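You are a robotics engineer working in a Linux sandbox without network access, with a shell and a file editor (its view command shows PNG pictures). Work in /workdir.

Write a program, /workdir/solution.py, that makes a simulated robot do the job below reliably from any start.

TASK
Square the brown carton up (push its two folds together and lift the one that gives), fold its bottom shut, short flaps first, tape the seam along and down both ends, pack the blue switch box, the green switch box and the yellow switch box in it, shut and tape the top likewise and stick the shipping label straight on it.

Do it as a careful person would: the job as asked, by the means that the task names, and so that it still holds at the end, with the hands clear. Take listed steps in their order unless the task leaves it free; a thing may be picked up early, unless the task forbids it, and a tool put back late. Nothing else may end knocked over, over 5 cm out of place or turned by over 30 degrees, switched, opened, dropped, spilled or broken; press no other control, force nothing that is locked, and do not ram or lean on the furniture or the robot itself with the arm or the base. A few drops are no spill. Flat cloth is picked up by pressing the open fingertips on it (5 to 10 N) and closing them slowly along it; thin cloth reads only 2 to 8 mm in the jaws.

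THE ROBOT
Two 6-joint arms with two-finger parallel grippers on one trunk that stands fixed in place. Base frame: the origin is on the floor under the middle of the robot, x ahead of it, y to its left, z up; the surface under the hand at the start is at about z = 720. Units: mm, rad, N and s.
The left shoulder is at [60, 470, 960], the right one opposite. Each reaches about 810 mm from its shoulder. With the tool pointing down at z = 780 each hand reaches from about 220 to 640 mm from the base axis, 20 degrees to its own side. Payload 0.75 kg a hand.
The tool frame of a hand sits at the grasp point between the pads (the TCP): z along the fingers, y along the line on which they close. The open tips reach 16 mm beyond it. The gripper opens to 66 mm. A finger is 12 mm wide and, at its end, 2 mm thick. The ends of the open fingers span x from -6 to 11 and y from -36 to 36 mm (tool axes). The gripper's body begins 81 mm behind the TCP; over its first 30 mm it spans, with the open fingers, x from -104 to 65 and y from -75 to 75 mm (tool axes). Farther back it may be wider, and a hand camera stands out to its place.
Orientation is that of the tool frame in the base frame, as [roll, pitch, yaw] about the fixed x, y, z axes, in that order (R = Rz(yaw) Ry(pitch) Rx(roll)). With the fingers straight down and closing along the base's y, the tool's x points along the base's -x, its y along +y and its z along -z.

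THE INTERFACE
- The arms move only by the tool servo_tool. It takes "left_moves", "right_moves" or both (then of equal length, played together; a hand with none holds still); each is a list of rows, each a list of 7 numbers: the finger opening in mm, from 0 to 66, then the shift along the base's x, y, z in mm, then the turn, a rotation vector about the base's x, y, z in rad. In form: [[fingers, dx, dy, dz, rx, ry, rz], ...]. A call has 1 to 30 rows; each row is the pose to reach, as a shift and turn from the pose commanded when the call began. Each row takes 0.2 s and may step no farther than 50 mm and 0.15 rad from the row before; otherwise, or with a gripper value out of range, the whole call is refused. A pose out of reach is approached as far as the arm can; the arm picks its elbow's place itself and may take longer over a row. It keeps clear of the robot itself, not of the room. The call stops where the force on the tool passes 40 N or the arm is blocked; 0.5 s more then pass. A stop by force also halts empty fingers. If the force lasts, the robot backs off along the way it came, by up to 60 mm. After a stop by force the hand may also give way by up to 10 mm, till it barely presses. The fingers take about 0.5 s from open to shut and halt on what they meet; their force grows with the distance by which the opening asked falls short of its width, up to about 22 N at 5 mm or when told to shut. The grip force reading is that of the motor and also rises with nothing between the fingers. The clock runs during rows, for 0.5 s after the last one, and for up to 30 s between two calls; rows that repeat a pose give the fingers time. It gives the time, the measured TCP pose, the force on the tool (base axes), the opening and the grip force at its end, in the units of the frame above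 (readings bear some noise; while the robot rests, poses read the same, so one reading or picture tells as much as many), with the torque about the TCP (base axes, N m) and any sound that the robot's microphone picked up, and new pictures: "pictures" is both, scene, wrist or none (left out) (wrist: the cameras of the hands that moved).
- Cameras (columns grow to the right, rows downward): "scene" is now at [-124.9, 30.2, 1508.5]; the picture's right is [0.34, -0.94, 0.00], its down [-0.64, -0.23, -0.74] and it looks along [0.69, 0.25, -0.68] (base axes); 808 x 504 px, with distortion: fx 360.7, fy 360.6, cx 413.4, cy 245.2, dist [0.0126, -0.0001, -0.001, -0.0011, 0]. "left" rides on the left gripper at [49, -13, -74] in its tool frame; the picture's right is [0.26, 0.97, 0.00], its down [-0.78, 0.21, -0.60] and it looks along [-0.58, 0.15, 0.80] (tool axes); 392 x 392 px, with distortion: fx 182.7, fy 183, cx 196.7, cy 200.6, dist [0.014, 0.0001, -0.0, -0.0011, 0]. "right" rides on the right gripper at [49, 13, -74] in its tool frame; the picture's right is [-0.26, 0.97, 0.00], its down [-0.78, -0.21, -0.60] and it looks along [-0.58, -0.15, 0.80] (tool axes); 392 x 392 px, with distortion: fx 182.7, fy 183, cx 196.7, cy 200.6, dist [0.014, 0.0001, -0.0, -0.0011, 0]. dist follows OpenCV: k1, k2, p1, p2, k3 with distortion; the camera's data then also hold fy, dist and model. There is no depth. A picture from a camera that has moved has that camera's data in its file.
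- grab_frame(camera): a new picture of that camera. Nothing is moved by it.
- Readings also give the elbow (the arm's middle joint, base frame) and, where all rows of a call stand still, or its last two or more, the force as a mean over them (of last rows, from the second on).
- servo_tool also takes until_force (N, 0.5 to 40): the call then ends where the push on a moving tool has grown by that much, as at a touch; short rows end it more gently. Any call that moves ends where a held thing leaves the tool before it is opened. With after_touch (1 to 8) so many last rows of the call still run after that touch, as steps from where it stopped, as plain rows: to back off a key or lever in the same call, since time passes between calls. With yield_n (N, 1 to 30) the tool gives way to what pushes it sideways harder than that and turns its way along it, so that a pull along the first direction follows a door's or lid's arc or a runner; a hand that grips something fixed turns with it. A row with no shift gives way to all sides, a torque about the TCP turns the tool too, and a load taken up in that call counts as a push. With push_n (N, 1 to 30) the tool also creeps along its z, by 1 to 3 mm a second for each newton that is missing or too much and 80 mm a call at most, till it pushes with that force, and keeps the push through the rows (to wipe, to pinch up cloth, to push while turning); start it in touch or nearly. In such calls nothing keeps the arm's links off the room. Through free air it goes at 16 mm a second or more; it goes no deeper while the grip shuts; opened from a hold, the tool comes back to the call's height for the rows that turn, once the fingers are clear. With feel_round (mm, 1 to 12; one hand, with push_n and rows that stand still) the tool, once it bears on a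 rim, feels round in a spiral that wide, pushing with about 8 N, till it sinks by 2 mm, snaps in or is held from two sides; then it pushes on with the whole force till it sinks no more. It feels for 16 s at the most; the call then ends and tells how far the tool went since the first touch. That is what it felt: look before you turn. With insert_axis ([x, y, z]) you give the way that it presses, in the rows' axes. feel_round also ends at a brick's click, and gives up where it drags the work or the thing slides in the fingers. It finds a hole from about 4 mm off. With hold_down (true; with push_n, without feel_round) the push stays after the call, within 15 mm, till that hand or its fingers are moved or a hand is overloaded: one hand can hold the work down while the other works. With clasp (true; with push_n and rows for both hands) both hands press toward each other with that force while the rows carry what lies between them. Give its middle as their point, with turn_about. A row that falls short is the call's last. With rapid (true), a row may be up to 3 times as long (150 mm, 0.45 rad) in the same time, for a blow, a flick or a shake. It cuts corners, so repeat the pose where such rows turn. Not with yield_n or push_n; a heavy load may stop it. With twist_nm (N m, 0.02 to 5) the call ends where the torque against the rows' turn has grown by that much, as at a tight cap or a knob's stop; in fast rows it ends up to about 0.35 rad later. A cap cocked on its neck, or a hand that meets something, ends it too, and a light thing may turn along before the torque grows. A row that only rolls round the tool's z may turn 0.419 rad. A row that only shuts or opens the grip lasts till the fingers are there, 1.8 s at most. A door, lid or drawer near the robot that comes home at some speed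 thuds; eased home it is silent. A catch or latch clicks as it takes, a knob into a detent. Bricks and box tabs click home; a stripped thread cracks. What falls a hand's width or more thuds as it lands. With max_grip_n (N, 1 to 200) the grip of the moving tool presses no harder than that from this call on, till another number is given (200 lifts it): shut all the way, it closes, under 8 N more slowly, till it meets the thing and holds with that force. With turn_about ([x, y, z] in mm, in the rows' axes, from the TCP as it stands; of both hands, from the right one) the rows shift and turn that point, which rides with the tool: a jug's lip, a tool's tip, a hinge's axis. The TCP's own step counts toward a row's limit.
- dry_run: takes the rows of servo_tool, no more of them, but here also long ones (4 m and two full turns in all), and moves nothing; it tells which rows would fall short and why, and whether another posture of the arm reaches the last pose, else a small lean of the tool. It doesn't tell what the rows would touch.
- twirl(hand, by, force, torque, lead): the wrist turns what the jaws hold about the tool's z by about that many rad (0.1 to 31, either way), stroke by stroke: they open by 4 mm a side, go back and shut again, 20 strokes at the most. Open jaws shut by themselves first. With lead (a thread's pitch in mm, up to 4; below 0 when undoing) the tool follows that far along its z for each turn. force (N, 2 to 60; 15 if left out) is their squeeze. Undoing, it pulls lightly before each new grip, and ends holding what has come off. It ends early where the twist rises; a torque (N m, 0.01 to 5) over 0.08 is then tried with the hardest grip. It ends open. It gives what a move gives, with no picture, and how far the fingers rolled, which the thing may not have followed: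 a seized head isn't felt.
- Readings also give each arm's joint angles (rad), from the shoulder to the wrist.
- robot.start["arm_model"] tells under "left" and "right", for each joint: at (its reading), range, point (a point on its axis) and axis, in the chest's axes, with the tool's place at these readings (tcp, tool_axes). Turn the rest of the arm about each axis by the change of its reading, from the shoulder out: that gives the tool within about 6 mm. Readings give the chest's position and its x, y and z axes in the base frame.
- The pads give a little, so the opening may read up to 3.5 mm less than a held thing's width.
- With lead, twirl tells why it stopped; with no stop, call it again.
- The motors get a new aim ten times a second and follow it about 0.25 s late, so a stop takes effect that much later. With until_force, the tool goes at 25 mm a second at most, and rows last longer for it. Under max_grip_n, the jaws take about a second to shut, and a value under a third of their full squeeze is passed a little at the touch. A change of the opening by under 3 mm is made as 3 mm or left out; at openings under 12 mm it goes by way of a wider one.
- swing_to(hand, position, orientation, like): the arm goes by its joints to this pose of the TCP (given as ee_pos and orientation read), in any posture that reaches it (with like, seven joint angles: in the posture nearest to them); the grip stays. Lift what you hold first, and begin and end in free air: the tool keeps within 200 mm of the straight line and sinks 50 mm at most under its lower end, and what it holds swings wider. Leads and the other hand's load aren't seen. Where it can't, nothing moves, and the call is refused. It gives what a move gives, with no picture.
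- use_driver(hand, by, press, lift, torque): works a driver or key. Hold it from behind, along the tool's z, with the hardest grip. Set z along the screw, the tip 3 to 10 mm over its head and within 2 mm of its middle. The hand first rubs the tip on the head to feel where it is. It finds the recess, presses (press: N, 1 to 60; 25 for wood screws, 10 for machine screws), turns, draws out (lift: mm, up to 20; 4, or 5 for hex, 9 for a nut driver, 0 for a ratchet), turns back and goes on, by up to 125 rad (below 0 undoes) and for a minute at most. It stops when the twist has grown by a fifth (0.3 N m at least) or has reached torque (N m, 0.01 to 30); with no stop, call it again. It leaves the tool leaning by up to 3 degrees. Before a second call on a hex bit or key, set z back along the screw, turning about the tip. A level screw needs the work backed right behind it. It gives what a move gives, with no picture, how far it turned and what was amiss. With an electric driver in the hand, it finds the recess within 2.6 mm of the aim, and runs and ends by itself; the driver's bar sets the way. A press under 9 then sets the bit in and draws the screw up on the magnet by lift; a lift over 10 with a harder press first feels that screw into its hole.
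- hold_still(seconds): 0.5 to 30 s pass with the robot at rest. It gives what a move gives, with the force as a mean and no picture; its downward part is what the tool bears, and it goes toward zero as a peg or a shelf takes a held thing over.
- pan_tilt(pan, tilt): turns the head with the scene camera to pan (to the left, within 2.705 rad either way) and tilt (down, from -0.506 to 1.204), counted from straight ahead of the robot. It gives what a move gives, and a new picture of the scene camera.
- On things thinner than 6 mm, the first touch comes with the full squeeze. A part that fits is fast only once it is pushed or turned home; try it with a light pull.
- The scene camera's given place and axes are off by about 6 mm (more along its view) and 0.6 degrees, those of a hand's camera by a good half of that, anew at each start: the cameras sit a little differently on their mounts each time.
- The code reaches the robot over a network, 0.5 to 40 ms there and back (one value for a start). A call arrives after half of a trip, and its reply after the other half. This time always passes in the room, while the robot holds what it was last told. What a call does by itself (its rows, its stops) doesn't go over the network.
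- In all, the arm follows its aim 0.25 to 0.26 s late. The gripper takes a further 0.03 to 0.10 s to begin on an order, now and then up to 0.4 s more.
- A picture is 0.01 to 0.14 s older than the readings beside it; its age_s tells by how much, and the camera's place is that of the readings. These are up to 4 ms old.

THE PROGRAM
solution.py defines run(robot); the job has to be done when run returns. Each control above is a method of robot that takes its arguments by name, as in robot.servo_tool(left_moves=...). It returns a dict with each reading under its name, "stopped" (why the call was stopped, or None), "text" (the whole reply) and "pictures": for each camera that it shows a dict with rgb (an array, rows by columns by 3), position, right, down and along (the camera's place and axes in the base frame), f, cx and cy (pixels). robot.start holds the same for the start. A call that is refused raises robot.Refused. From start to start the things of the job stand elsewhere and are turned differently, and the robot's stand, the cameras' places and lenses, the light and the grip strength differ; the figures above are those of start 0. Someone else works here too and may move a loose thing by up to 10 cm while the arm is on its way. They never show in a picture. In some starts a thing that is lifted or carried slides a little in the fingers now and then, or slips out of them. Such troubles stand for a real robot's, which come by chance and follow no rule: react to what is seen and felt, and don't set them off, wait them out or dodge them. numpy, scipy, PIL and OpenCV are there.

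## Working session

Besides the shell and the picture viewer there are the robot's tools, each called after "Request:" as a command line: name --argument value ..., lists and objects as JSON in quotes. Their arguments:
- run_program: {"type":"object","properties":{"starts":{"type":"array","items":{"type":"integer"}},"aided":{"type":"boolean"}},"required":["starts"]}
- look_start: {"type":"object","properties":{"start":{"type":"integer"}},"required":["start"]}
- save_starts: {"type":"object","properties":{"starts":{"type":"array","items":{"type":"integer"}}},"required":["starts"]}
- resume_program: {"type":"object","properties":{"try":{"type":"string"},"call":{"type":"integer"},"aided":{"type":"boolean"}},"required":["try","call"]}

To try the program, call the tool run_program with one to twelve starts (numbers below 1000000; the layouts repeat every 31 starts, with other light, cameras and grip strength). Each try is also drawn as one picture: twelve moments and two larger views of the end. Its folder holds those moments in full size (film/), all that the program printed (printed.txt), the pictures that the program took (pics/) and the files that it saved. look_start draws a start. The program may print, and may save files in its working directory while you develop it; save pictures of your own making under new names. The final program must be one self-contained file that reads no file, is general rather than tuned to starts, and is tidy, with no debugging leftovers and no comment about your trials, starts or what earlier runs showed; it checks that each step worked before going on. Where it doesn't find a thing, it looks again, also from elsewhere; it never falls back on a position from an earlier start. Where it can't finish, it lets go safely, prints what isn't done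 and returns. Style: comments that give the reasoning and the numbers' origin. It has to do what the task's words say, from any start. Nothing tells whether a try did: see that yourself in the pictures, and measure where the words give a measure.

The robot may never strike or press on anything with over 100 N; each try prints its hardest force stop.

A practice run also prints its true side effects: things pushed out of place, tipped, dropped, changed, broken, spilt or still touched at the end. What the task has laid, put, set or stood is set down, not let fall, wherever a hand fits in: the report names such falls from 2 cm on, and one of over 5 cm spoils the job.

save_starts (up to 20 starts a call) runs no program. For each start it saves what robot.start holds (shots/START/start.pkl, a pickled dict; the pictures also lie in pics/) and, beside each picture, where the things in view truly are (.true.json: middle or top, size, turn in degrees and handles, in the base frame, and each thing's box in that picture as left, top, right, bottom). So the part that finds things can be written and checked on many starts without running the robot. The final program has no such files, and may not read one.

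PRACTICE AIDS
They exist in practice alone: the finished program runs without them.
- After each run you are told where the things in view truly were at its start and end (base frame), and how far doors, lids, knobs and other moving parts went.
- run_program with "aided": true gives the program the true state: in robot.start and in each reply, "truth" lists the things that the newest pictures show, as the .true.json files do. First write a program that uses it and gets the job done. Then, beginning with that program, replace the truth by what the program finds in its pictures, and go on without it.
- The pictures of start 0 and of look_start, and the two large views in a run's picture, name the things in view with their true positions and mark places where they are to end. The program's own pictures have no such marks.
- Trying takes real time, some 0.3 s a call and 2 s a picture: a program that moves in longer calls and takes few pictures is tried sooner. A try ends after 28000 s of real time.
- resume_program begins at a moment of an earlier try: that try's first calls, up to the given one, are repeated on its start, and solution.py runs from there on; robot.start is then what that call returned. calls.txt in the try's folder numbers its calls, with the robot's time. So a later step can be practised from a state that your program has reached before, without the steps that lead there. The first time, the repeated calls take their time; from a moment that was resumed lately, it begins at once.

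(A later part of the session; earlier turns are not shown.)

Request:
run_program --starts '[2,7,11,12,16,19,22,23,27,28,29,30]' --aided true

```text
start 2: the program ran to its end; ended at 9 s after 6 calls; force stops 0; side effects: none; picture: runs/049_start2/film.png
truly, at the start (base frame, mm): brown carton middle [380.0, -178.0, 722.0], turned -97.0 degrees; blue switch box middle [403.0, 21.0, 743.0], turned 11.0 degrees; brown carton inside top [336.0, -172.0, 803.0], turned -97.0 degrees; green switch box middle [429.0, 101.0, 743.0], turned -1.0 degrees; yellow switch box middle [419.0, 177.0, 743.0], turned 177.0 degrees; shipping label middle [581.0, 94.0, 795.0], turned -121.0 degrees; brown carton left wall middle [384.0, -148.0, 728.0], turned to 2.0 degrees (shut 90.0, open 0.0); brown carton left top flap middle [470.0, -159.0, 728.0], turned to 0.0 degrees (shut 90.0, open 0.0); brown carton left bottom flap middle [297.0, -137.0, 728.0], turned to 0.0 degrees (shut 90.0, open 0.0); brown carton front top flap middle [471.0, -189.0, 722.0], turned to 0.0 degrees (shut 90.0, open 0.0); brown carton front bottom flap middle [289.0, -167.0, 722.0], turned to 0.0 degrees (shut 90.0, open 0.0); brown carton back wall middle [360.0, -337.0, 731.0], turned to 178.0 degrees (shut 90.0, open 0.0); brown carton back top flap middle [451.0, -348.0, 731.0], turned to 0.0 degrees (shut 90.0, open 0.0); brown carton back bottom flap middle [269.0, -325.0, 731.0], turned to 0.0 degrees (shut 90.0, open 0.0); label feeder middle [603.0, 81.0, 757.0], turned -121.0 degrees
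truly, at the end (base frame, mm): brown carton middle [380.0, -178.0, 722.0], turned -97.0 degrees; blue switch box middle [403.0, 21.0, 743.0], turned 11.0 degrees; green switch box middle [429.0, 101.0, 743.0], turned -1.0 degrees; yellow switch box middle [419.0, 177.0, 743.0], turned 177.0 degrees; shipping label middle [581.0, 94.0, 795.0], turned -121.0 degrees; red tape gun middle [517.0, -557.0, 749.0], turned 4.0 degrees; brown carton right wall middle [356.0, -367.0, 725.0], turned to 2.0 degrees (shut 90.0, open 0.0); brown carton back wall middle [360.0, -337.0, 731.0], turned to 178.0 degrees (shut 90.0, open 0.0); brown carton right top flap middle [443.0, -377.0, 725.0], turned to -0.0 degrees (shut 90.0, open 0.0); brown carton back top flap middle [451.0, -348.0, 731.0], turned to 0.0 degrees (shut 90.0, open 0.0)
truly, parts that move: brown carton left wall turns from 90 (shut) to 0 (open) degrees: 2 at the start, 2 to 2 on the way, 2 at the end; brown carton left top flap turns from 90 (shut) to 0 (open) degrees: 0 at the start, 0 to 0 on the way, 0 at the end; brown carton left bottom flap turns from 90 (shut) to 0 (open) degrees: 0 at the start, 0 to 0 on the way, 0 at the end; brown carton front top flap turns from 90 (shut) to 0 (open) degrees: 0 at the start, 0 to 0 on the way, 0 at the end; brown carton front bottom flap turns from 90 (shut) to 0 (open) degrees: 0 at the start, 0 to 0 on the way, 0 at the end; brown carton back wall turns from 90 (shut) to 0 (open) degrees: 178 at the start, 178 to 178 on the way, 178 at the end; brown carton back top flap turns from 90 (shut) to 0 (open) degrees: 0 at the start, 0 to 0 on the way, 0 at the end; brown carton back bottom flap turns from 90 (shut) to 0 (open) degrees: 0 at the start, 0 to 0 on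 the way, 0 at the end

start 7: the program ran to its end; ended at 9 s after 6 calls; force stops 0; side effects: none; picture: runs/049_start7/film.png
truly, at the start (base frame, mm): brown carton middle [463.0, -222.0, 722.0], turned -108.0 degrees; blue switch box middle [406.0, -22.0, 743.0], turned -1.0 degrees; brown carton inside top [420.0, -208.0, 803.0], turned -108.0 degrees; green switch box middle [320.0, 59.0, 743.0], turned -10.0 degrees; yellow switch box middle [376.0, 149.0, 743.0], turned -6.0 degrees; shipping label middle [563.0, 16.0, 795.0], turned -78.0 degrees; brown carton front bottom flap middle [376.0, -194.0, 722.0], turned to 0.0 degrees (shut 90.0, open 0.0); brown carton left bottom flap middle [389.0, -166.0, 728.0], turned to 0.0 degrees (shut 90.0, open 0.0); brown carton left wall middle [472.0, -194.0, 728.0], turned to 2.0 degrees (shut 90.0, open 0.0); brown carton back bottom flap middle [325.0, -345.0, 731.0], turned to 0.0 degrees (shut 90.0, open 0.0); brown carton back wall middle [412.0, -374.0, 731.0], turned to 178.0 degrees (shut 90.0, open 0.0); brown carton left top flap middle [555.0, -222.0, 728.0], turned to 0.0 degrees (shut 90.0, open 0.0); brown carton front top flap middle [549.0, -251.0, 722.0], turned to 0.0 degrees (shut 90.0, open 0.0); brown carton back top flap middle [499.0, -403.0, 731.0], turned to 0.0 degrees (shut 90.0, open 0.0); label feeder middle [589.0, 21.0, 757.0], turned -78.0 degrees; red tape gun middle [536.0, -582.0, 749.0], turned -5.0 degrees
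truly, at the end (base frame, mm): brown carton middle [463.0, -222.0, 722.0], turned -108.0 degrees; blue switch box middle [406.0, -22.0, 743.0], turned -1.0 degrees; green switch box middle [320.0, 59.0, 743.0], turned -10.0 degrees; yellow switch box middle [376.0, 149.0, 743.0], turned -6.0 degrees; shipping label middle [563.0, 16.0, 795.0], turned -78.0 degrees; brown carton right wall middle [402.0, -403.0, 725.0], turned to 2.0 degrees (shut 90.0, open 0.0); brown carton back wall middle [412.0, -374.0, 731.0], turned to 178.0 degrees (shut 90.0, open 0.0); brown carton back bottom flap middle [325.0, -345.0, 731.0], turned to 0.0 degrees (shut 90.0, open 0.0); red tape gun middle [536.0, -582.0, 749.0], turned -5.0 degrees; brown carton back top flap middle [499.0, -403.0, 731.0], turned to 0.0 degrees (shut 90.0, open 0.0)
truly, parts that move: brown carton front bottom flap turns from 90 (shut) to 0 (open) degrees: 0 at the start, 0 to 0 on the way, 0 at the end; brown carton left bottom flap turns from 90 (shut) to 0 (open) degrees: 0 at the start, 0 to 0 on the way, 0 at the end; brown carton left wall turns from 90 (shut) to 0 (open) degrees: 2 at the start, 2 to 2 on the way, 2 at the end; brown carton back bottom flap turns from 90 (shut) to 0 (open) degrees: 0 at the start, 0 to 0 on the way, 0 at the end; brown carton back wall turns from 90 (shut) to 0 (open) degrees: 178 at the start, 178 to 178 on the way, 178 at the end; brown carton left top flap turns from 90 (shut) to 0 (open) degrees: 0 at the start, 0 to 0 on the way, 0 at the end; brown carton front top flap turns from 90 (shut) to 0 (open) degrees: 0 at the start, 0 to 0 on the way, 0 at the end; brown carton back top flap turns from 90 (shut) to 0 (open) degrees: 0 at the start, 0 to 0 on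 the way, 0 at the end

start 11: the program ran to its end; ended at 9 s after 6 calls; force stops 0; side effects: none; picture: runs/049_start11/film.png
truly, at the start (base frame, mm): blue switch box middle [439.0, 13.0, 743.0], turned 10.0 degrees; brown carton inside top [444.0, -153.0, 803.0], turned -119.0 degrees; green switch box middle [345.0, 145.0, 743.0], turned -9.0 degrees; yellow switch box middle [458.0, 154.0, 743.0], turned -88.0 degrees; shipping label middle [582.0, 130.0, 795.0], turned -108.0 degrees; brown carton front bottom flap middle [403.0, -130.0, 722.0], turned to 0.0 degrees (shut 90.0, open 0.0); brown carton left bottom flap middle [421.0, -106.0, 728.0], turned to 0.0 degrees (shut 90.0, open 0.0); brown carton back bottom flap middle [326.0, -270.0, 731.0], turned to 0.0 degrees (shut 90.0, open 0.0); brown carton right bottom flap middle [314.0, -298.0, 725.0], turned to -0.0 degrees (shut 90.0, open 0.0); brown carton left wall middle [498.0, -148.0, 728.0], turned to 2.0 degrees (shut 90.0, open 0.0); brown carton back wall middle [406.0, -314.0, 731.0], turned to 178.0 degrees (shut 90.0, open 0.0); brown carton left top flap middle [574.0, -191.0, 728.0], turned to 0.0 degrees (shut 90.0, open 0.0); brown carton front top flap middle [563.0, -219.0, 722.0], turned to 0.0 degrees (shut 90.0, open 0.0); brown carton back top flap middle [485.0, -359.0, 731.0], turned to 0.1 degrees (shut 90.0, open 0.0); label feeder middle [607.0, 122.0, 757.0], turned -108.0 degrees
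truly, at the end (base frame, mm): blue switch box middle [439.0, 13.0, 743.0], turned 10.0 degrees; brown carton inside top [444.0, -153.0, 803.0], turned -119.0 degrees; green switch box middle [345.0, 145.0, 743.0], turned -9.0 degrees; yellow switch box middle [458.0, 154.0, 743.0], turned -88.0 degrees; shipping label middle [582.0, 130.0, 795.0], turned -108.0 degrees; brown carton right wall middle [391.0, -341.0, 725.0], turned to 2.0 degrees (shut 90.0, open 0.0); brown carton right top flap middle [467.0, -383.0, 725.0], turned to -0.0 degrees (shut 90.0, open 0.0); brown carton back wall middle [406.0, -314.0, 731.0], turned to 178.0 degrees (shut 90.0, open 0.0); brown carton back top flap middle [485.0, -359.0, 731.0], turned to 0.1 degrees (shut 90.0, open 0.0)
truly, parts that move: brown carton front bottom flap turns from 90 (shut) to 0 (open) degrees: 0 at the start, 0 to 0 on the way, 0 at the end; brown carton left bottom flap turns from 90 (shut) to 0 (open) degrees: 0 at the start, 0 to 0 on the way, 0 at the end; brown carton back bottom flap turns from 90 (shut) to 0 (open) degrees: 0 at the start, 0 to 0 on the way, 0 at the end; brown carton right bottom flap turns from 90 (shut) to 0 (open) degrees: -0 at the start, -0 to -0 on the way, -0 at the end; brown carton left wall turns from 90 (shut) to 0 (open) degrees: 2 at the start, 2 to 2 on the way, 2 at the end; brown carton back wall turns from 90 (shut) to 0 (open) degrees: 178 at the start, 178 to 178 on the way, 178 at the end; brown carton left top flap turns from 90 (shut) to 0 (open) degrees: 0 at the start, 0 to 0 on the way, 0 at the end; brown carton front top flap turns from 90 (shut) to 0 (open) degrees: 0 at the start, 0 to 0 on the way, 0 at the end

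start 12: the program ran to its end; ended at 9 s after 6 calls; force stops 0; side effects: none; picture: runs/049_start12/film.png
truly, at the start (base frame, mm): brown carton middle [409.0, -220.0, 722.0], turned 7.0 degrees; blue switch box middle [366.0, -22.0, 743.0], turned 16.0 degrees; brown carton inside top [414.0, -264.0, 803.0], turned 7.0 degrees; green switch box middle [403.0, 72.0, 743.0], turned 4.0 degrees; yellow switch box middle [325.0, 186.0, 743.0], turned -175.0 degrees; shipping label middle [553.0, 87.0, 795.0], turned -88.0 degrees; brown carton left bottom flap middle [390.0, -310.0, 728.0], turned to 0.0 degrees (shut 90.0, open 0.0); brown carton left wall middle [379.0, -224.0, 728.0], turned to 2.0 degrees (shut 90.0, open 0.0); brown carton front bottom flap middle [420.0, -311.0, 722.0], turned to 0.0 degrees (shut 90.0, open 0.0); brown carton left top flap middle [368.0, -137.0, 728.0], turned to 0.0 degrees (shut 90.0, open 0.0); brown carton front top flap middle [398.0, -129.0, 722.0], turned to 0.0 degrees (shut 90.0, open 0.0); brown carton back bottom flap middle [579.0, -291.0, 731.0], turned to 0.0 degrees (shut 90.0, open 0.0); brown carton back wall middle [568.0, -201.0, 731.0], turned to 178.0 degrees (shut 90.0, open 0.0); red tape gun middle [427.0, -507.0, 749.0], turned 0.0 degrees; label feeder middle [579.0, 88.0, 757.0], turned -88.0 degrees; brown carton back top flap middle [557.0, -110.0, 731.0], turned to 0.0 degrees (shut 90.0, open 0.0)
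truly, at the end (base frame, mm): blue switch box middle [366.0, -22.0, 743.0], turned 16.0 degrees; green switch box middle [403.0, 72.0, 743.0], turned 4.0 degrees; yellow switch box middle [325.0, 186.0, 743.0], turned -175.0 degrees; shipping label middle [553.0, 87.0, 795.0], turned -88.0 degrees; red tape gun middle [427.0, -507.0, 749.0], turned 0.0 degrees; brown carton left bottom flap middle [390.0, -310.0, 728.0], turned to 0.0 degrees (shut 90.0, open 0.0)
truly, parts that move: brown carton left bottom flap turns from 90 (shut) to 0 (open) degrees: 0 at the start, 0 to 0 on the way, 0 at the end; brown carton left wall turns from 90 (shut) to 0 (open) degrees: 2 at the start, 2 to 2 on the way, 2 at the end; brown carton front bottom flap turns from 90 (shut) to 0 (open) degrees: 0 at the start, 0 to 0 on the way, 0 at the end; brown carton left top flap turns from 90 (shut) to 0 (open) degrees: 0 at the start, 0 to 0 on the way, 0 at the end; brown carton front top flap turns from 90 (shut) to 0 (open) degrees: 0 at the start, 0 to 0 on the way, 0 at the end; brown carton back bottom flap turns from 90 (shut) to 0 (open) degrees: 0 at the start, 0 to 0 on the way, 0 at the end; brown carton back wall turns from 90 (shut) to 0 (open) degrees: 178 at the start, 178 to 178 on the way, 178 at the end; brown carton back top flap turns from 90 (shut) to 0 (open) degrees: 0 at the start, 0 to 0 on the way, 0 at the end

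start 16: the program ran to its end; ended at 9 s after 6 calls; force stops 0; side effects: none; picture: runs/049_start16/film.png
truly, at the start (base frame, mm): blue switch box middle [486.0, 12.0, 743.0], turned 1.0 degrees; brown carton inside top [437.0, -196.0, 803.0], turned -79.0 degrees; green switch box middle [350.0, 60.0, 743.0], turned -18.0 degrees; yellow switch box middle [526.0, 195.0, 743.0], turned -178.0 degrees; shipping label middle [622.0, 81.0, 795.0], turned -119.0 degrees; brown carton left bottom flap middle [390.0, -175.0, 728.0], turned to 0.0 degrees (shut 90.0, open 0.0); brown carton front bottom flap middle [392.0, -205.0, 722.0], turned to 0.0 degrees (shut 90.0, open 0.0); brown carton left wall middle [475.0, -158.0, 728.0], turned to 2.0 degrees (shut 90.0, open 0.0); brown carton back bottom flap middle [423.0, -362.0, 731.0], turned to 0.0 degrees (shut 90.0, open 0.0); brown carton left top flap middle [561.0, -141.0, 728.0], turned to 0.0 degrees (shut 90.0, open 0.0); brown carton back wall middle [512.0, -344.0, 731.0], turned to 178.0 degrees (shut 90.0, open 0.0); brown carton front top flap middle [571.0, -170.0, 722.0], turned to 0.0 degrees (shut 90.0, open 0.0); brown carton back top flap middle [602.0, -326.0, 731.0], turned to 0.0 degrees (shut 90.0, open 0.0)
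truly, at the end (base frame, mm): brown carton back bottom flap middle [423.0, -362.0, 731.0], turned to 0.0 degrees (shut 90.0, open 0.0); red tape gun middle [544.0, -570.0, 749.0], turned 29.0 degrees
truly, parts that move: brown carton left bottom flap turns from 90 (shut) to 0 (open) degrees: 0 at the start, 0 to 0 on the way, 0 at the end; brown carton front bottom flap turns from 90 (shut) to 0 (open) degrees: 0 at the start, 0 to 0 on the way, 0 at the end; brown carton left wall turns from 90 (shut) to 0 (open) degrees: 2 at the start, 2 to 2 on the way, 2 at the end; brown carton back bottom flap turns from 90 (shut) to 0 (open) degrees: 0 at the start, 0 to 0 on the way, 0 at the end; brown carton left top flap turns from 90 (shut) to 0 (open) degrees: 0 at the start, 0 to 0 on the way, 0 at the end; brown carton back wall turns from 90 (shut) to 0 (open) degrees: 178 at the start, 178 to 178 on the way, 178 at the end; brown carton front top flap turns from 90 (shut) to 0 (open) degrees: 0 at the start, 0 to 0 on the way, 0 at the end; brown carton back top flap turns from 90 (shut) to 0 (open) degrees: 0 at the start, 0 to 0 on the way, 0 at the end

start 19: the program ran to its end; ended at 9 s after 6 calls; force stops 0; side effects: none; picture: runs/049_start19/film.png
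truly, at the start (base frame, mm): brown carton middle [418.0, -219.0, 722.0], turned -100.0 degrees; blue switch box middle [342.0, -35.0, 743.0], turned 3.0 degrees; brown carton inside top [374.0, -212.0, 803.0], turned -100.0 degrees; green switch box middle [335.0, 62.0, 743.0], turned -1.0 degrees; yellow switch box middle [402.0, 139.0, 743.0], turned 8.0 degrees; shipping label middle [522.0, 21.0, 795.0], turned -92.0 degrees; brown carton back top flap middle [481.0, -392.0, 731.0], turned to 0.0 degrees (shut 90.0, open 0.0); brown carton back wall middle [391.0, -377.0, 731.0], turned to 178.0 degrees (shut 90.0, open 0.0); brown carton front top flap middle [508.0, -234.0, 722.0], turned to 0.0 degrees (shut 90.0, open 0.0); brown carton back bottom flap middle [301.0, -361.0, 731.0], turned to 0.0 degrees (shut 90.0, open 0.0); brown carton left top flap middle [509.0, -204.0, 728.0], turned to 0.0 degrees (shut 90.0, open 0.0); brown carton left wall middle [423.0, -189.0, 728.0], turned to 2.0 degrees (shut 90.0, open 0.0); label feeder middle [548.0, 20.0, 757.0], turned -92.0 degrees; brown carton front bottom flap middle [328.0, -204.0, 722.0], turned to 0.0 degrees (shut 90.0, open 0.0); brown carton left bottom flap middle [337.0, -175.0, 728.0], turned to 0.0 degrees (shut 90.0, open 0.0); leaflet middle [772.0, -313.0, 853.0], turned -90.0 degrees
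truly, at the end (base frame, mm): brown carton middle [418.0, -219.0, 722.0], turned -100.0 degrees; blue switch box middle [342.0, -35.0, 743.0], turned 3.0 degrees; green switch box middle [335.0, 62.0, 743.0], turned -1.0 degrees; yellow switch box middle [402.0, 139.0, 743.0], turned 8.0 degrees; shipping label middle [522.0, 21.0, 795.0], turned -92.0 degrees; brown carton right wall middle [386.0, -407.0, 725.0], turned to 2.0 degrees (shut 90.0, open 0.0); brown carton back bottom flap middle [301.0, -361.0, 731.0], turned to 0.0 degrees (shut 90.0, open 0.0); brown carton back wall middle [391.0, -377.0, 731.0], turned to 178.0 degrees (shut 90.0, open 0.0); red tape gun middle [527.0, -615.0, 749.0], turned 2.0 degrees; brown carton back top flap middle [481.0, -392.0, 731.0], turned to 0.0 degrees (shut 90.0, open 0.0)
truly, parts that move: brown carton back top flap turns from 90 (shut) to 0 (open) degrees: 0 at the start, 0 to 0 on the way, 0 at the end; brown carton back wall turns from 90 (shut) to 0 (open) degrees: 178 at the start, 178 to 178 on the way, 178 at the end; brown carton front top flap turns from 90 (shut) to 0 (open) degrees: 0 at the start, 0 to 0 on the way, 0 at the end; brown carton back bottom flap turns from 90 (shut) to 0 (open) degrees: 0 at the start, 0 to 0 on the way, 0 at the end; brown carton left top flap turns from 90 (shut) to 0 (open) degrees: 0 at the start, 0 to 0 on the way, 0 at the end; brown carton left wall turns from 90 (shut) to 0 (open) degrees: 2 at the start, 2 to 2 on the way, 2 at the end; brown carton front bottom flap turns from 90 (shut) to 0 (open) degrees: 0 at the start, 0 to 0 on the way, 0 at the end; brown carton left bottom flap turns from 90 (shut) to 0 (open) degrees: 0 at the start, 0 to 0 on the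 way, 0 at the end

start 22: the program ran to its end; ended at 10 s after 6 calls; force stops 0; side effects: none; picture: runs/049_start22/film.png
truly, at the start (base frame, mm): brown carton middle [483.0, 10.0, 722.0], turned -99.0 degrees; blue switch box middle [287.0, 55.0, 743.0], turned -92.0 degrees; brown carton inside top [439.0, 17.0, 803.0], turned -99.0 degrees; green switch box middle [397.0, 218.0, 743.0], turned -6.0 degrees; yellow switch box middle [416.0, 320.0, 743.0], turned 11.0 degrees; shipping label middle [562.0, 293.0, 795.0], turned -105.0 degrees; brown carton left bottom flap middle [402.0, 53.0, 728.0], turned to 0.0 degrees (shut 90.0, open 0.0); brown carton front bottom flap middle [393.0, 24.0, 722.0], turned to 0.0 degrees (shut 90.0, open 0.0); label feeder middle [587.0, 287.0, 757.0], turned -105.0 degrees; brown carton back bottom flap middle [369.0, -134.0, 731.0], turned to 0.0 degrees (shut 90.0, open 0.0); brown carton left wall middle [488.0, 40.0, 728.0], turned to 2.0 degrees (shut 90.0, open 0.0); brown carton back wall middle [459.0, -148.0, 731.0], turned to 178.0 degrees (shut 90.0, open 0.0); brown carton left top flap middle [574.0, 27.0, 728.0], turned to 0.0 degrees (shut 90.0, open 0.0); brown carton front top flap middle [574.0, -4.0, 722.0], turned to 0.0 degrees (shut 90.0, open 0.0); brown carton back top flap middle [549.0, -162.0, 731.0], turned to 0.0 degrees (shut 90.0, open 0.0)
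truly, at the end (base frame, mm): brown carton middle [483.0, 10.0, 722.0], turned -99.0 degrees; green switch box middle [397.0, 218.0, 743.0], turned -6.0 degrees; yellow switch box middle [416.0, 320.0, 743.0], turned 11.0 degrees; shipping label middle [562.0, 293.0, 795.0], turned -105.0 degrees; red tape gun middle [446.0, -428.0, 749.0], turned 19.0 degrees
truly, parts that move: brown carton left bottom flap turns from 90 (shut) to 0 (open) degrees: 0 at the start, 0 to 0 on the way, 0 at the end; brown carton front bottom flap turns from 90 (shut) to 0 (open) degrees: 0 at the start, 0 to 0 on the way, 0 at the end; brown carton back bottom flap turns from 90 (shut) to 0 (open) degrees: 0 at the start, 0 to 0 on the way, 0 at the end; brown carton left wall turns from 90 (shut) to 0 (open) degrees: 2 at the start, 2 to 2 on the way, 2 at the end; brown carton back wall turns from 90 (shut) to 0 (open) degrees: 178 at the start, 178 to 178 on the way, 178 at the end; brown carton left top flap turns from 90 (shut) to 0 (open) degrees: 0 at the start, 0 to 0 on the way, 0 at the end; brown carton front top flap turns from 90 (shut) to 0 (open) degrees: 0 at the start, 0 to 0 on the way, 0 at the end; brown carton back top flap turns from 90 (shut) to 0 (open) degrees: 0 at the start, 0 to 0 on the way, 0 at the end

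start 23: the program ran to its end; ended at 9 s after 6 calls; force stops 0; side effects: none; picture: runs/049_start23/film.png
truly, at the start (base frame, mm): brown carton middle [375.0, -161.0, 722.0], turned 0.0 degrees; blue switch box middle [352.0, 13.0, 743.0], turned -3.0 degrees; brown carton inside top [375.0, -206.0, 803.0], turned 0.0 degrees; green switch box middle [360.0, 105.0, 743.0], turned 4.0 degrees; yellow switch box middle [329.0, 194.0, 743.0], turned 9.0 degrees; shipping label middle [508.0, 75.0, 795.0], turned -98.0 degrees; brown carton left wall middle [345.0, -161.0, 728.0], turned to 2.0 degrees (shut 90.0, open 0.0); brown carton left bottom flap middle [345.0, -248.0, 728.0], turned to 0.0 degrees (shut 90.0, open 0.0); brown carton left top flap middle [344.0, -74.0, 728.0], turned to 0.0 degrees (shut 90.0, open 0.0); brown carton front bottom flap middle [375.0, -252.0, 722.0], turned to 0.0 degrees (shut 90.0, open 0.0); brown carton front top flap middle [374.0, -70.0, 722.0], turned to 0.0 degrees (shut 90.0, open 0.0); label feeder middle [534.0, 71.0, 757.0], turned -98.0 degrees; brown carton back wall middle [535.0, -161.0, 731.0], turned to 178.0 degrees (shut 90.0, open 0.0); brown carton back bottom flap middle [535.0, -252.0, 731.0], turned to 0.0 degrees (shut 90.0, open 0.0); brown carton back top flap middle [534.0, -69.0, 731.0], turned to 0.0 degrees (shut 90.0, open 0.0)
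truly, at the end (base frame, mm): blue switch box middle [352.0, 13.0, 743.0], turned -3.0 degrees; green switch box middle [360.0, 105.0, 743.0], turned 4.0 degrees; yellow switch box middle [329.0, 194.0, 743.0], turned 9.0 degrees; shipping label middle [508.0, 75.0, 795.0], turned -98.0 degrees; red tape gun middle [476.0, -450.0, 749.0], turned -2.0 degrees
truly, parts that move: brown carton left wall turns from 90 (shut) to 0 (open) degrees: 2 at the start, 2 to 2 on the way, 2 at the end; brown carton left bottom flap turns from 90 (shut) to 0 (open) degrees: 0 at the start, 0 to 0 on the way, 0 at the end; brown carton left top flap turns from 90 (shut) to 0 (open) degrees: 0 at the start, 0 to 0 on the way, 0 at the end; brown carton front bottom flap turns from 90 (shut) to 0 (open) degrees: 0 at the start, 0 to 0 on the way, 0 at the end; brown carton front top flap turns from 90 (shut) to 0 (open) degrees: 0 at the start, 0 to 0 on the way, 0 at the end; brown carton back wall turns from 90 (shut) to 0 (open) degrees: 178 at the start, 178 to 178 on the way, 178 at the end; brown carton back bottom flap turns from 90 (shut) to 0 (open) degrees: 0 at the start, 0 to 0 on the way, 0 at the end; brown carton back top flap turns from 90 (shut) to 0 (open) degrees: 0 at the start, 0 to 0 on the way, 0 at the end

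start 27: the program ran to its end; ended at 9 s after 6 calls; force stops 0; side effects: none; picture: runs/049_start27/film.png
truly, at the start (base frame, mm): brown carton middle [434.0, -159.0, 722.0], turned -97.0 degrees; blue switch box middle [376.0, 0.0, 743.0], turned -171.0 degrees; brown carton inside top [390.0, -154.0, 803.0], turned -97.0 degrees; green switch box middle [452.0, 116.0, 743.0], turned 156.0 degrees; yellow switch box middle [315.0, 151.0, 743.0], turned -92.0 degrees; shipping label middle [583.0, 50.0, 795.0], turned -96.0 degrees; brown carton left bottom flap middle [351.0, -118.0, 728.0], turned to 0.0 degrees (shut 90.0, open 0.0); brown carton front bottom flap middle [344.0, -148.0, 722.0], turned to 0.0 degrees (shut 90.0, open 0.0); brown carton left wall middle [438.0, -129.0, 728.0], turned to 2.0 degrees (shut 90.0, open 0.0); brown carton back bottom flap middle [323.0, -306.0, 731.0], turned to 0.0 degrees (shut 90.0, open 0.0); brown carton left top flap middle [525.0, -141.0, 728.0], turned to 0.0 degrees (shut 90.0, open 0.0); brown carton back wall middle [414.0, -318.0, 731.0], turned to 178.0 degrees (shut 90.0, open 0.0); brown carton front top flap middle [525.0, -171.0, 722.0], turned to 0.0 degrees (shut 90.0, open 0.0); brown carton back top flap middle [504.0, -330.0, 731.0], turned to 0.0 degrees (shut 90.0, open 0.0); label feeder middle [609.0, 47.0, 757.0], turned -96.0 degrees
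truly, at the end (base frame, mm): brown carton middle [434.0, -159.0, 722.0], turned -97.0 degrees; blue switch box middle [376.0, 0.0, 743.0], turned -171.0 degrees; brown carton inside top [390.0, -154.0, 803.0], turned -97.0 degrees; green switch box middle [452.0, 116.0, 743.0], turned 156.0 degrees; yellow switch box middle [315.0, 151.0, 743.0], turned -92.0 degrees; shipping label middle [583.0, 50.0, 795.0], turned -96.0 degrees; red tape gun middle [537.0, -568.0, 749.0], turned -6.0 degrees; brown carton right wall middle [410.0, -348.0, 725.0], turned to 2.0 degrees (shut 90.0, open 0.0); brown carton back bottom flap middle [323.0, -306.0, 731.0], turned to 0.0 degrees (shut 90.0, open 0.0); brown carton back wall middle [414.0, -318.0, 731.0], turned to 178.0 degrees (shut 90.0, open 0.0)
truly, parts that move: brown carton left bottom flap turns from 90 (shut) to 0 (open) degrees: 0 at the start, 0 to 0 on the way, 0 at the end; brown carton front bottom flap turns from 90 (shut) to 0 (open) degrees: 0 at the start, 0 to 0 on the way, 0 at the end; brown carton left wall turns from 90 (shut) to 0 (open) degrees: 2 at the start, 2 to 2 on the way, 2 at the end; brown carton back bottom flap turns from 90 (shut) to 0 (open) degrees: 0 at the start, 0 to 0 on the way, 0 at the end; brown carton left top flap turns from 90 (shut) to 0 (open) degrees: 0 at the start, 0 to 0 on the way, 0 at the end; brown carton back wall turns from 90 (shut) to 0 (open) degrees: 178 at the start, 178 to 178 on the way, 178 at the end; brown carton front top flap turns from 90 (shut) to 0 (open) degrees: 0 at the start, 0 to 0 on the way, 0 at the end; brown carton back top flap turns from 90 (shut) to 0 (open) degrees: 0 at the start, 0 to 0 on the way, 0 at the end

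start 28: the program ran to its end; ended at 9 s after 6 calls; force stops 0; side effects: none; picture: runs/049_start28/film.png
truly, at the start (base frame, mm): brown carton middle [323.0, -179.0, 722.0], turned -65.0 degrees; blue switch box middle [381.0, 8.0, 743.0], turned 3.0 degrees; brown carton inside top [283.0, -198.0, 803.0], turned -65.0 degrees; green switch box middle [293.0, 126.0, 743.0], turned 77.0 degrees; yellow switch box middle [433.0, 181.0, 743.0], turned 12.0 degrees; shipping label middle [508.0, 45.0, 795.0], turned -101.0 degrees; brown carton left wall middle [311.0, -152.0, 728.0], turned to 2.0 degrees (shut 90.0, open 0.0); brown carton left top flap middle [390.0, -115.0, 728.0], turned to 0.0 degrees (shut 90.0, open 0.0); brown carton left bottom flap middle [231.0, -189.0, 728.0], turned to 0.0 degrees (shut 90.0, open 0.0); label feeder middle [533.0, 40.0, 757.0], turned -101.0 degrees; brown carton front top flap middle [406.0, -141.0, 722.0], turned to 0.0 degrees (shut 90.0, open 0.0); brown carton front bottom flap middle [240.0, -218.0, 722.0], turned to 0.0 degrees (shut 90.0, open 0.0); brown carton back wall middle [390.0, -324.0, 731.0], turned to 178.0 degrees (shut 90.0, open 0.0); brown carton back top flap middle [473.0, -286.0, 731.0], turned to 0.0 degrees (shut 90.0, open 0.0); brown carton back bottom flap middle [307.0, -363.0, 731.0], turned to 0.0 degrees (shut 90.0, open 0.0)
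truly, at the end (base frame, mm): brown carton middle [323.0, -179.0, 722.0], turned -65.0 degrees; blue switch box middle [381.0, 8.0, 743.0], turned 3.0 degrees; green switch box middle [293.0, 126.0, 743.0], turned 77.0 degrees; yellow switch box middle [433.0, 181.0, 743.0], turned 12.0 degrees; shipping label middle [508.0, 45.0, 795.0], turned -101.0 degrees; red tape gun middle [412.0, -544.0, 749.0], turned 13.0 degrees; brown carton back bottom flap middle [307.0, -363.0, 731.0], turned to 0.0 degrees (shut 90.0, open 0.0); brown carton back wall middle [390.0, -324.0, 731.0], turned to 178.0 degrees (shut 90.0, open 0.0)
truly, parts that move: brown carton left wall turns from 90 (shut) to 0 (open) degrees: 2 at the start, 2 to 2 on the way, 2 at the end; brown carton left top flap turns from 90 (shut) to 0 (open) degrees: 0 at the start, 0 to 0 on the way, 0 at the end; brown carton left bottom flap turns from 90 (shut) to 0 (open) degrees: 0 at the start, 0 to 0 on the way, 0 at the end; brown carton front top flap turns from 90 (shut) to 0 (open) degrees: 0 at the start, 0 to 0 on the way, 0 at the end; brown carton front bottom flap turns from 90 (shut) to 0 (open) degrees: 0 at the start, 0 to 0 on the way, 0 at the end; brown carton back wall turns from 90 (shut) to 0 (open) degrees: 178 at the start, 178 to 178 on the way, 178 at the end; brown carton back top flap turns from 90 (shut) to 0 (open) degrees: 0 at the start, 0 to 0 on the way, 0 at the end; brown carton back bottom flap turns from 90 (shut) to 0 (open) degrees: 0 at the start, 0 to 0 on the way, 0 at the end

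start 29: the program ran to its end; ended at 9 s after 6 calls; force stops 0; side effects: none; picture: runs/049_start29/film.png
truly, at the start (base frame, mm): blue switch box middle [383.0, 28.0, 743.0], turned -2.0 degrees; brown carton inside top [334.0, -202.0, 803.0], turned -1.0 degrees; green switch box middle [392.0, 104.0, 743.0], turned 0.0 degrees; yellow switch box middle [375.0, 195.0, 743.0], turned 1.0 degrees; shipping label middle [562.0, 115.0, 795.0], turned -118.0 degrees; brown carton left wall middle [305.0, -157.0, 728.0], turned to 2.0 degrees (shut 90.0, open 0.0); brown carton left bottom flap middle [303.0, -244.0, 728.0], turned to 0.0 degrees (shut 90.0, open 0.0); brown carton front bottom flap middle [333.0, -249.0, 722.0], turned to 0.0 degrees (shut 90.0, open 0.0); brown carton back wall middle [495.0, -161.0, 731.0], turned to 178.0 degrees (shut 90.0, open 0.0); brown carton back bottom flap middle [493.0, -252.0, 731.0], turned to 0.0 degrees (shut 90.0, open 0.0); brown carton left top flap middle [307.0, -69.0, 728.0], turned to 0.0 degrees (shut 90.0, open 0.0); brown carton front top flap middle [337.0, -66.0, 722.0], turned to 0.0 degrees (shut 90.0, open 0.0); label feeder middle [585.0, 103.0, 757.0], turned -118.0 degrees; brown carton back top flap middle [497.0, -70.0, 731.0], turned to 0.0 degrees (shut 90.0, open 0.0)
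truly, at the end (base frame, mm): blue switch box middle [383.0, 28.0, 743.0], turned -2.0 degrees; green switch box middle [392.0, 104.0, 743.0], turned 0.0 degrees; yellow switch box middle [375.0, 195.0, 743.0], turned 1.0 degrees; shipping label middle [562.0, 115.0, 795.0], turned -118.0 degrees; red tape gun middle [451.0, -584.0, 749.0], turned -19.0 degrees
truly, parts that move: brown carton left wall turns from 90 (shut) to 0 (open) degrees: 2 at the start, 2 to 2 on the way, 2 at the end; brown carton left bottom flap turns from 90 (shut) to 0 (open) degrees: 0 at the start, 0 to 0 on the way, 0 at the end; brown carton front bottom flap turns from 90 (shut) to 0 (open) degrees: 0 at the start, 0 to 0 on the way, 0 at the end; brown carton back wall turns from 90 (shut) to 0 (open) degrees: 178 at the start, 178 to 178 on the way, 178 at the end; brown carton back bottom flap turns from 90 (shut) to 0 (open) degrees: 0 at the start, 0 to 0 on the way, 0 at the end; brown carton left top flap turns from 90 (shut) to 0 (open) degrees: 0 at the start, 0 to 0 on the way, 0 at the end; brown carton front top flap turns from 90 (shut) to 0 (open) degrees: 0 at the start, 0 to 0 on the way, 0 at the end; brown carton back top flap turns from 90 (shut) to 0 (open) degrees: 0 at the start, 0 to 0 on the way, 0 at the end

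start 30: the program ran to its end; ended at 10 s after 6 calls; force stops 0; side effects: none; picture: runs/049_start30/film.png
truly, at the start (base frame, mm): brown carton middle [404.0, -63.0, 722.0], turned -112.0 degrees; blue switch box middle [381.0, 121.0, 743.0], turned -1.0 degrees; brown carton inside top [362.0, -47.0, 803.0], turned -112.0 degrees; green switch box middle [350.0, 199.0, 743.0], turned 179.0 degrees; yellow switch box middle [372.0, 292.0, 743.0], turned 9.0 degrees; shipping label middle [604.0, 99.0, 795.0], turned -77.0 degrees; brown carton left bottom flap middle [334.0, -3.0, 728.0], turned to 0.0 degrees (shut 90.0, open 0.0); brown carton left wall middle [415.0, -35.0, 728.0], turned to 2.0 degrees (shut 90.0, open 0.0); brown carton front bottom flap middle [319.0, -29.0, 722.0], turned to 0.0 degrees (shut 90.0, open 0.0); label feeder middle [629.0, 105.0, 757.0], turned -77.0 degrees; brown carton back bottom flap middle [259.0, -178.0, 731.0], turned to 0.0 degrees (shut 90.0, open 0.0); brown carton back wall middle [344.0, -212.0, 731.0], turned to 178.0 degrees (shut 90.0, open 0.0); brown carton left top flap middle [496.0, -68.0, 728.0], turned to 0.0 degrees (shut 90.0, open 0.0); brown carton front top flap middle [489.0, -98.0, 722.0], turned to 0.0 degrees (shut 90.0, open 0.0); brown carton back top flap middle [429.0, -246.0, 731.0], turned to 0.0 degrees (shut 90.0, open 0.0)
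truly, at the end (base frame, mm): brown carton middle [404.0, -63.0, 722.0], turned -112.0 degrees; blue switch box middle [381.0, 121.0, 743.0], turned -1.0 degrees; green switch box middle [350.0, 199.0, 743.0], turned 179.0 degrees; yellow switch box middle [372.0, 292.0, 743.0], turned 9.0 degrees; shipping label middle [604.0, 99.0, 795.0], turned -77.0 degrees; red tape gun middle [460.0, -461.0, 749.0], turned -3.0 degrees
truly, parts that move: brown carton left bottom flap turns from 90 (shut) to 0 (open) degrees: 0 at the start, 0 to 0 on the way, 0 at the end; brown carton left wall turns from 90 (shut) to 0 (open) degrees: 2 at the start, 2 to 2 on the way, 2 at the end; brown carton front bottom flap turns from 90 (shut) to 0 (open) degrees: 0 at the start, 0 to 0 on the way, 0 at the end; brown carton back bottom flap turns from 90 (shut) to 0 (open) degrees: 0 at the start, 0 to 0 on the way, 0 at the end; brown carton back wall turns from 90 (shut) to 0 (open) degrees: 178 at the start, 178 to 178 on the way, 178 at the end; brown carton left top flap turns from 90 (shut) to 0 (open) degrees: 0 at the start, 0 to 0 on the way, 0 at the end; brown carton front top flap turns from 90 (shut) to 0 (open) degrees: 0 at the start, 0 to 0 on the way, 0 at the end; brown carton back top flap turns from 90 (shut) to 0 (open) degrees: 0 at the start, 0 to 0 on the way, 0 at the end
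```

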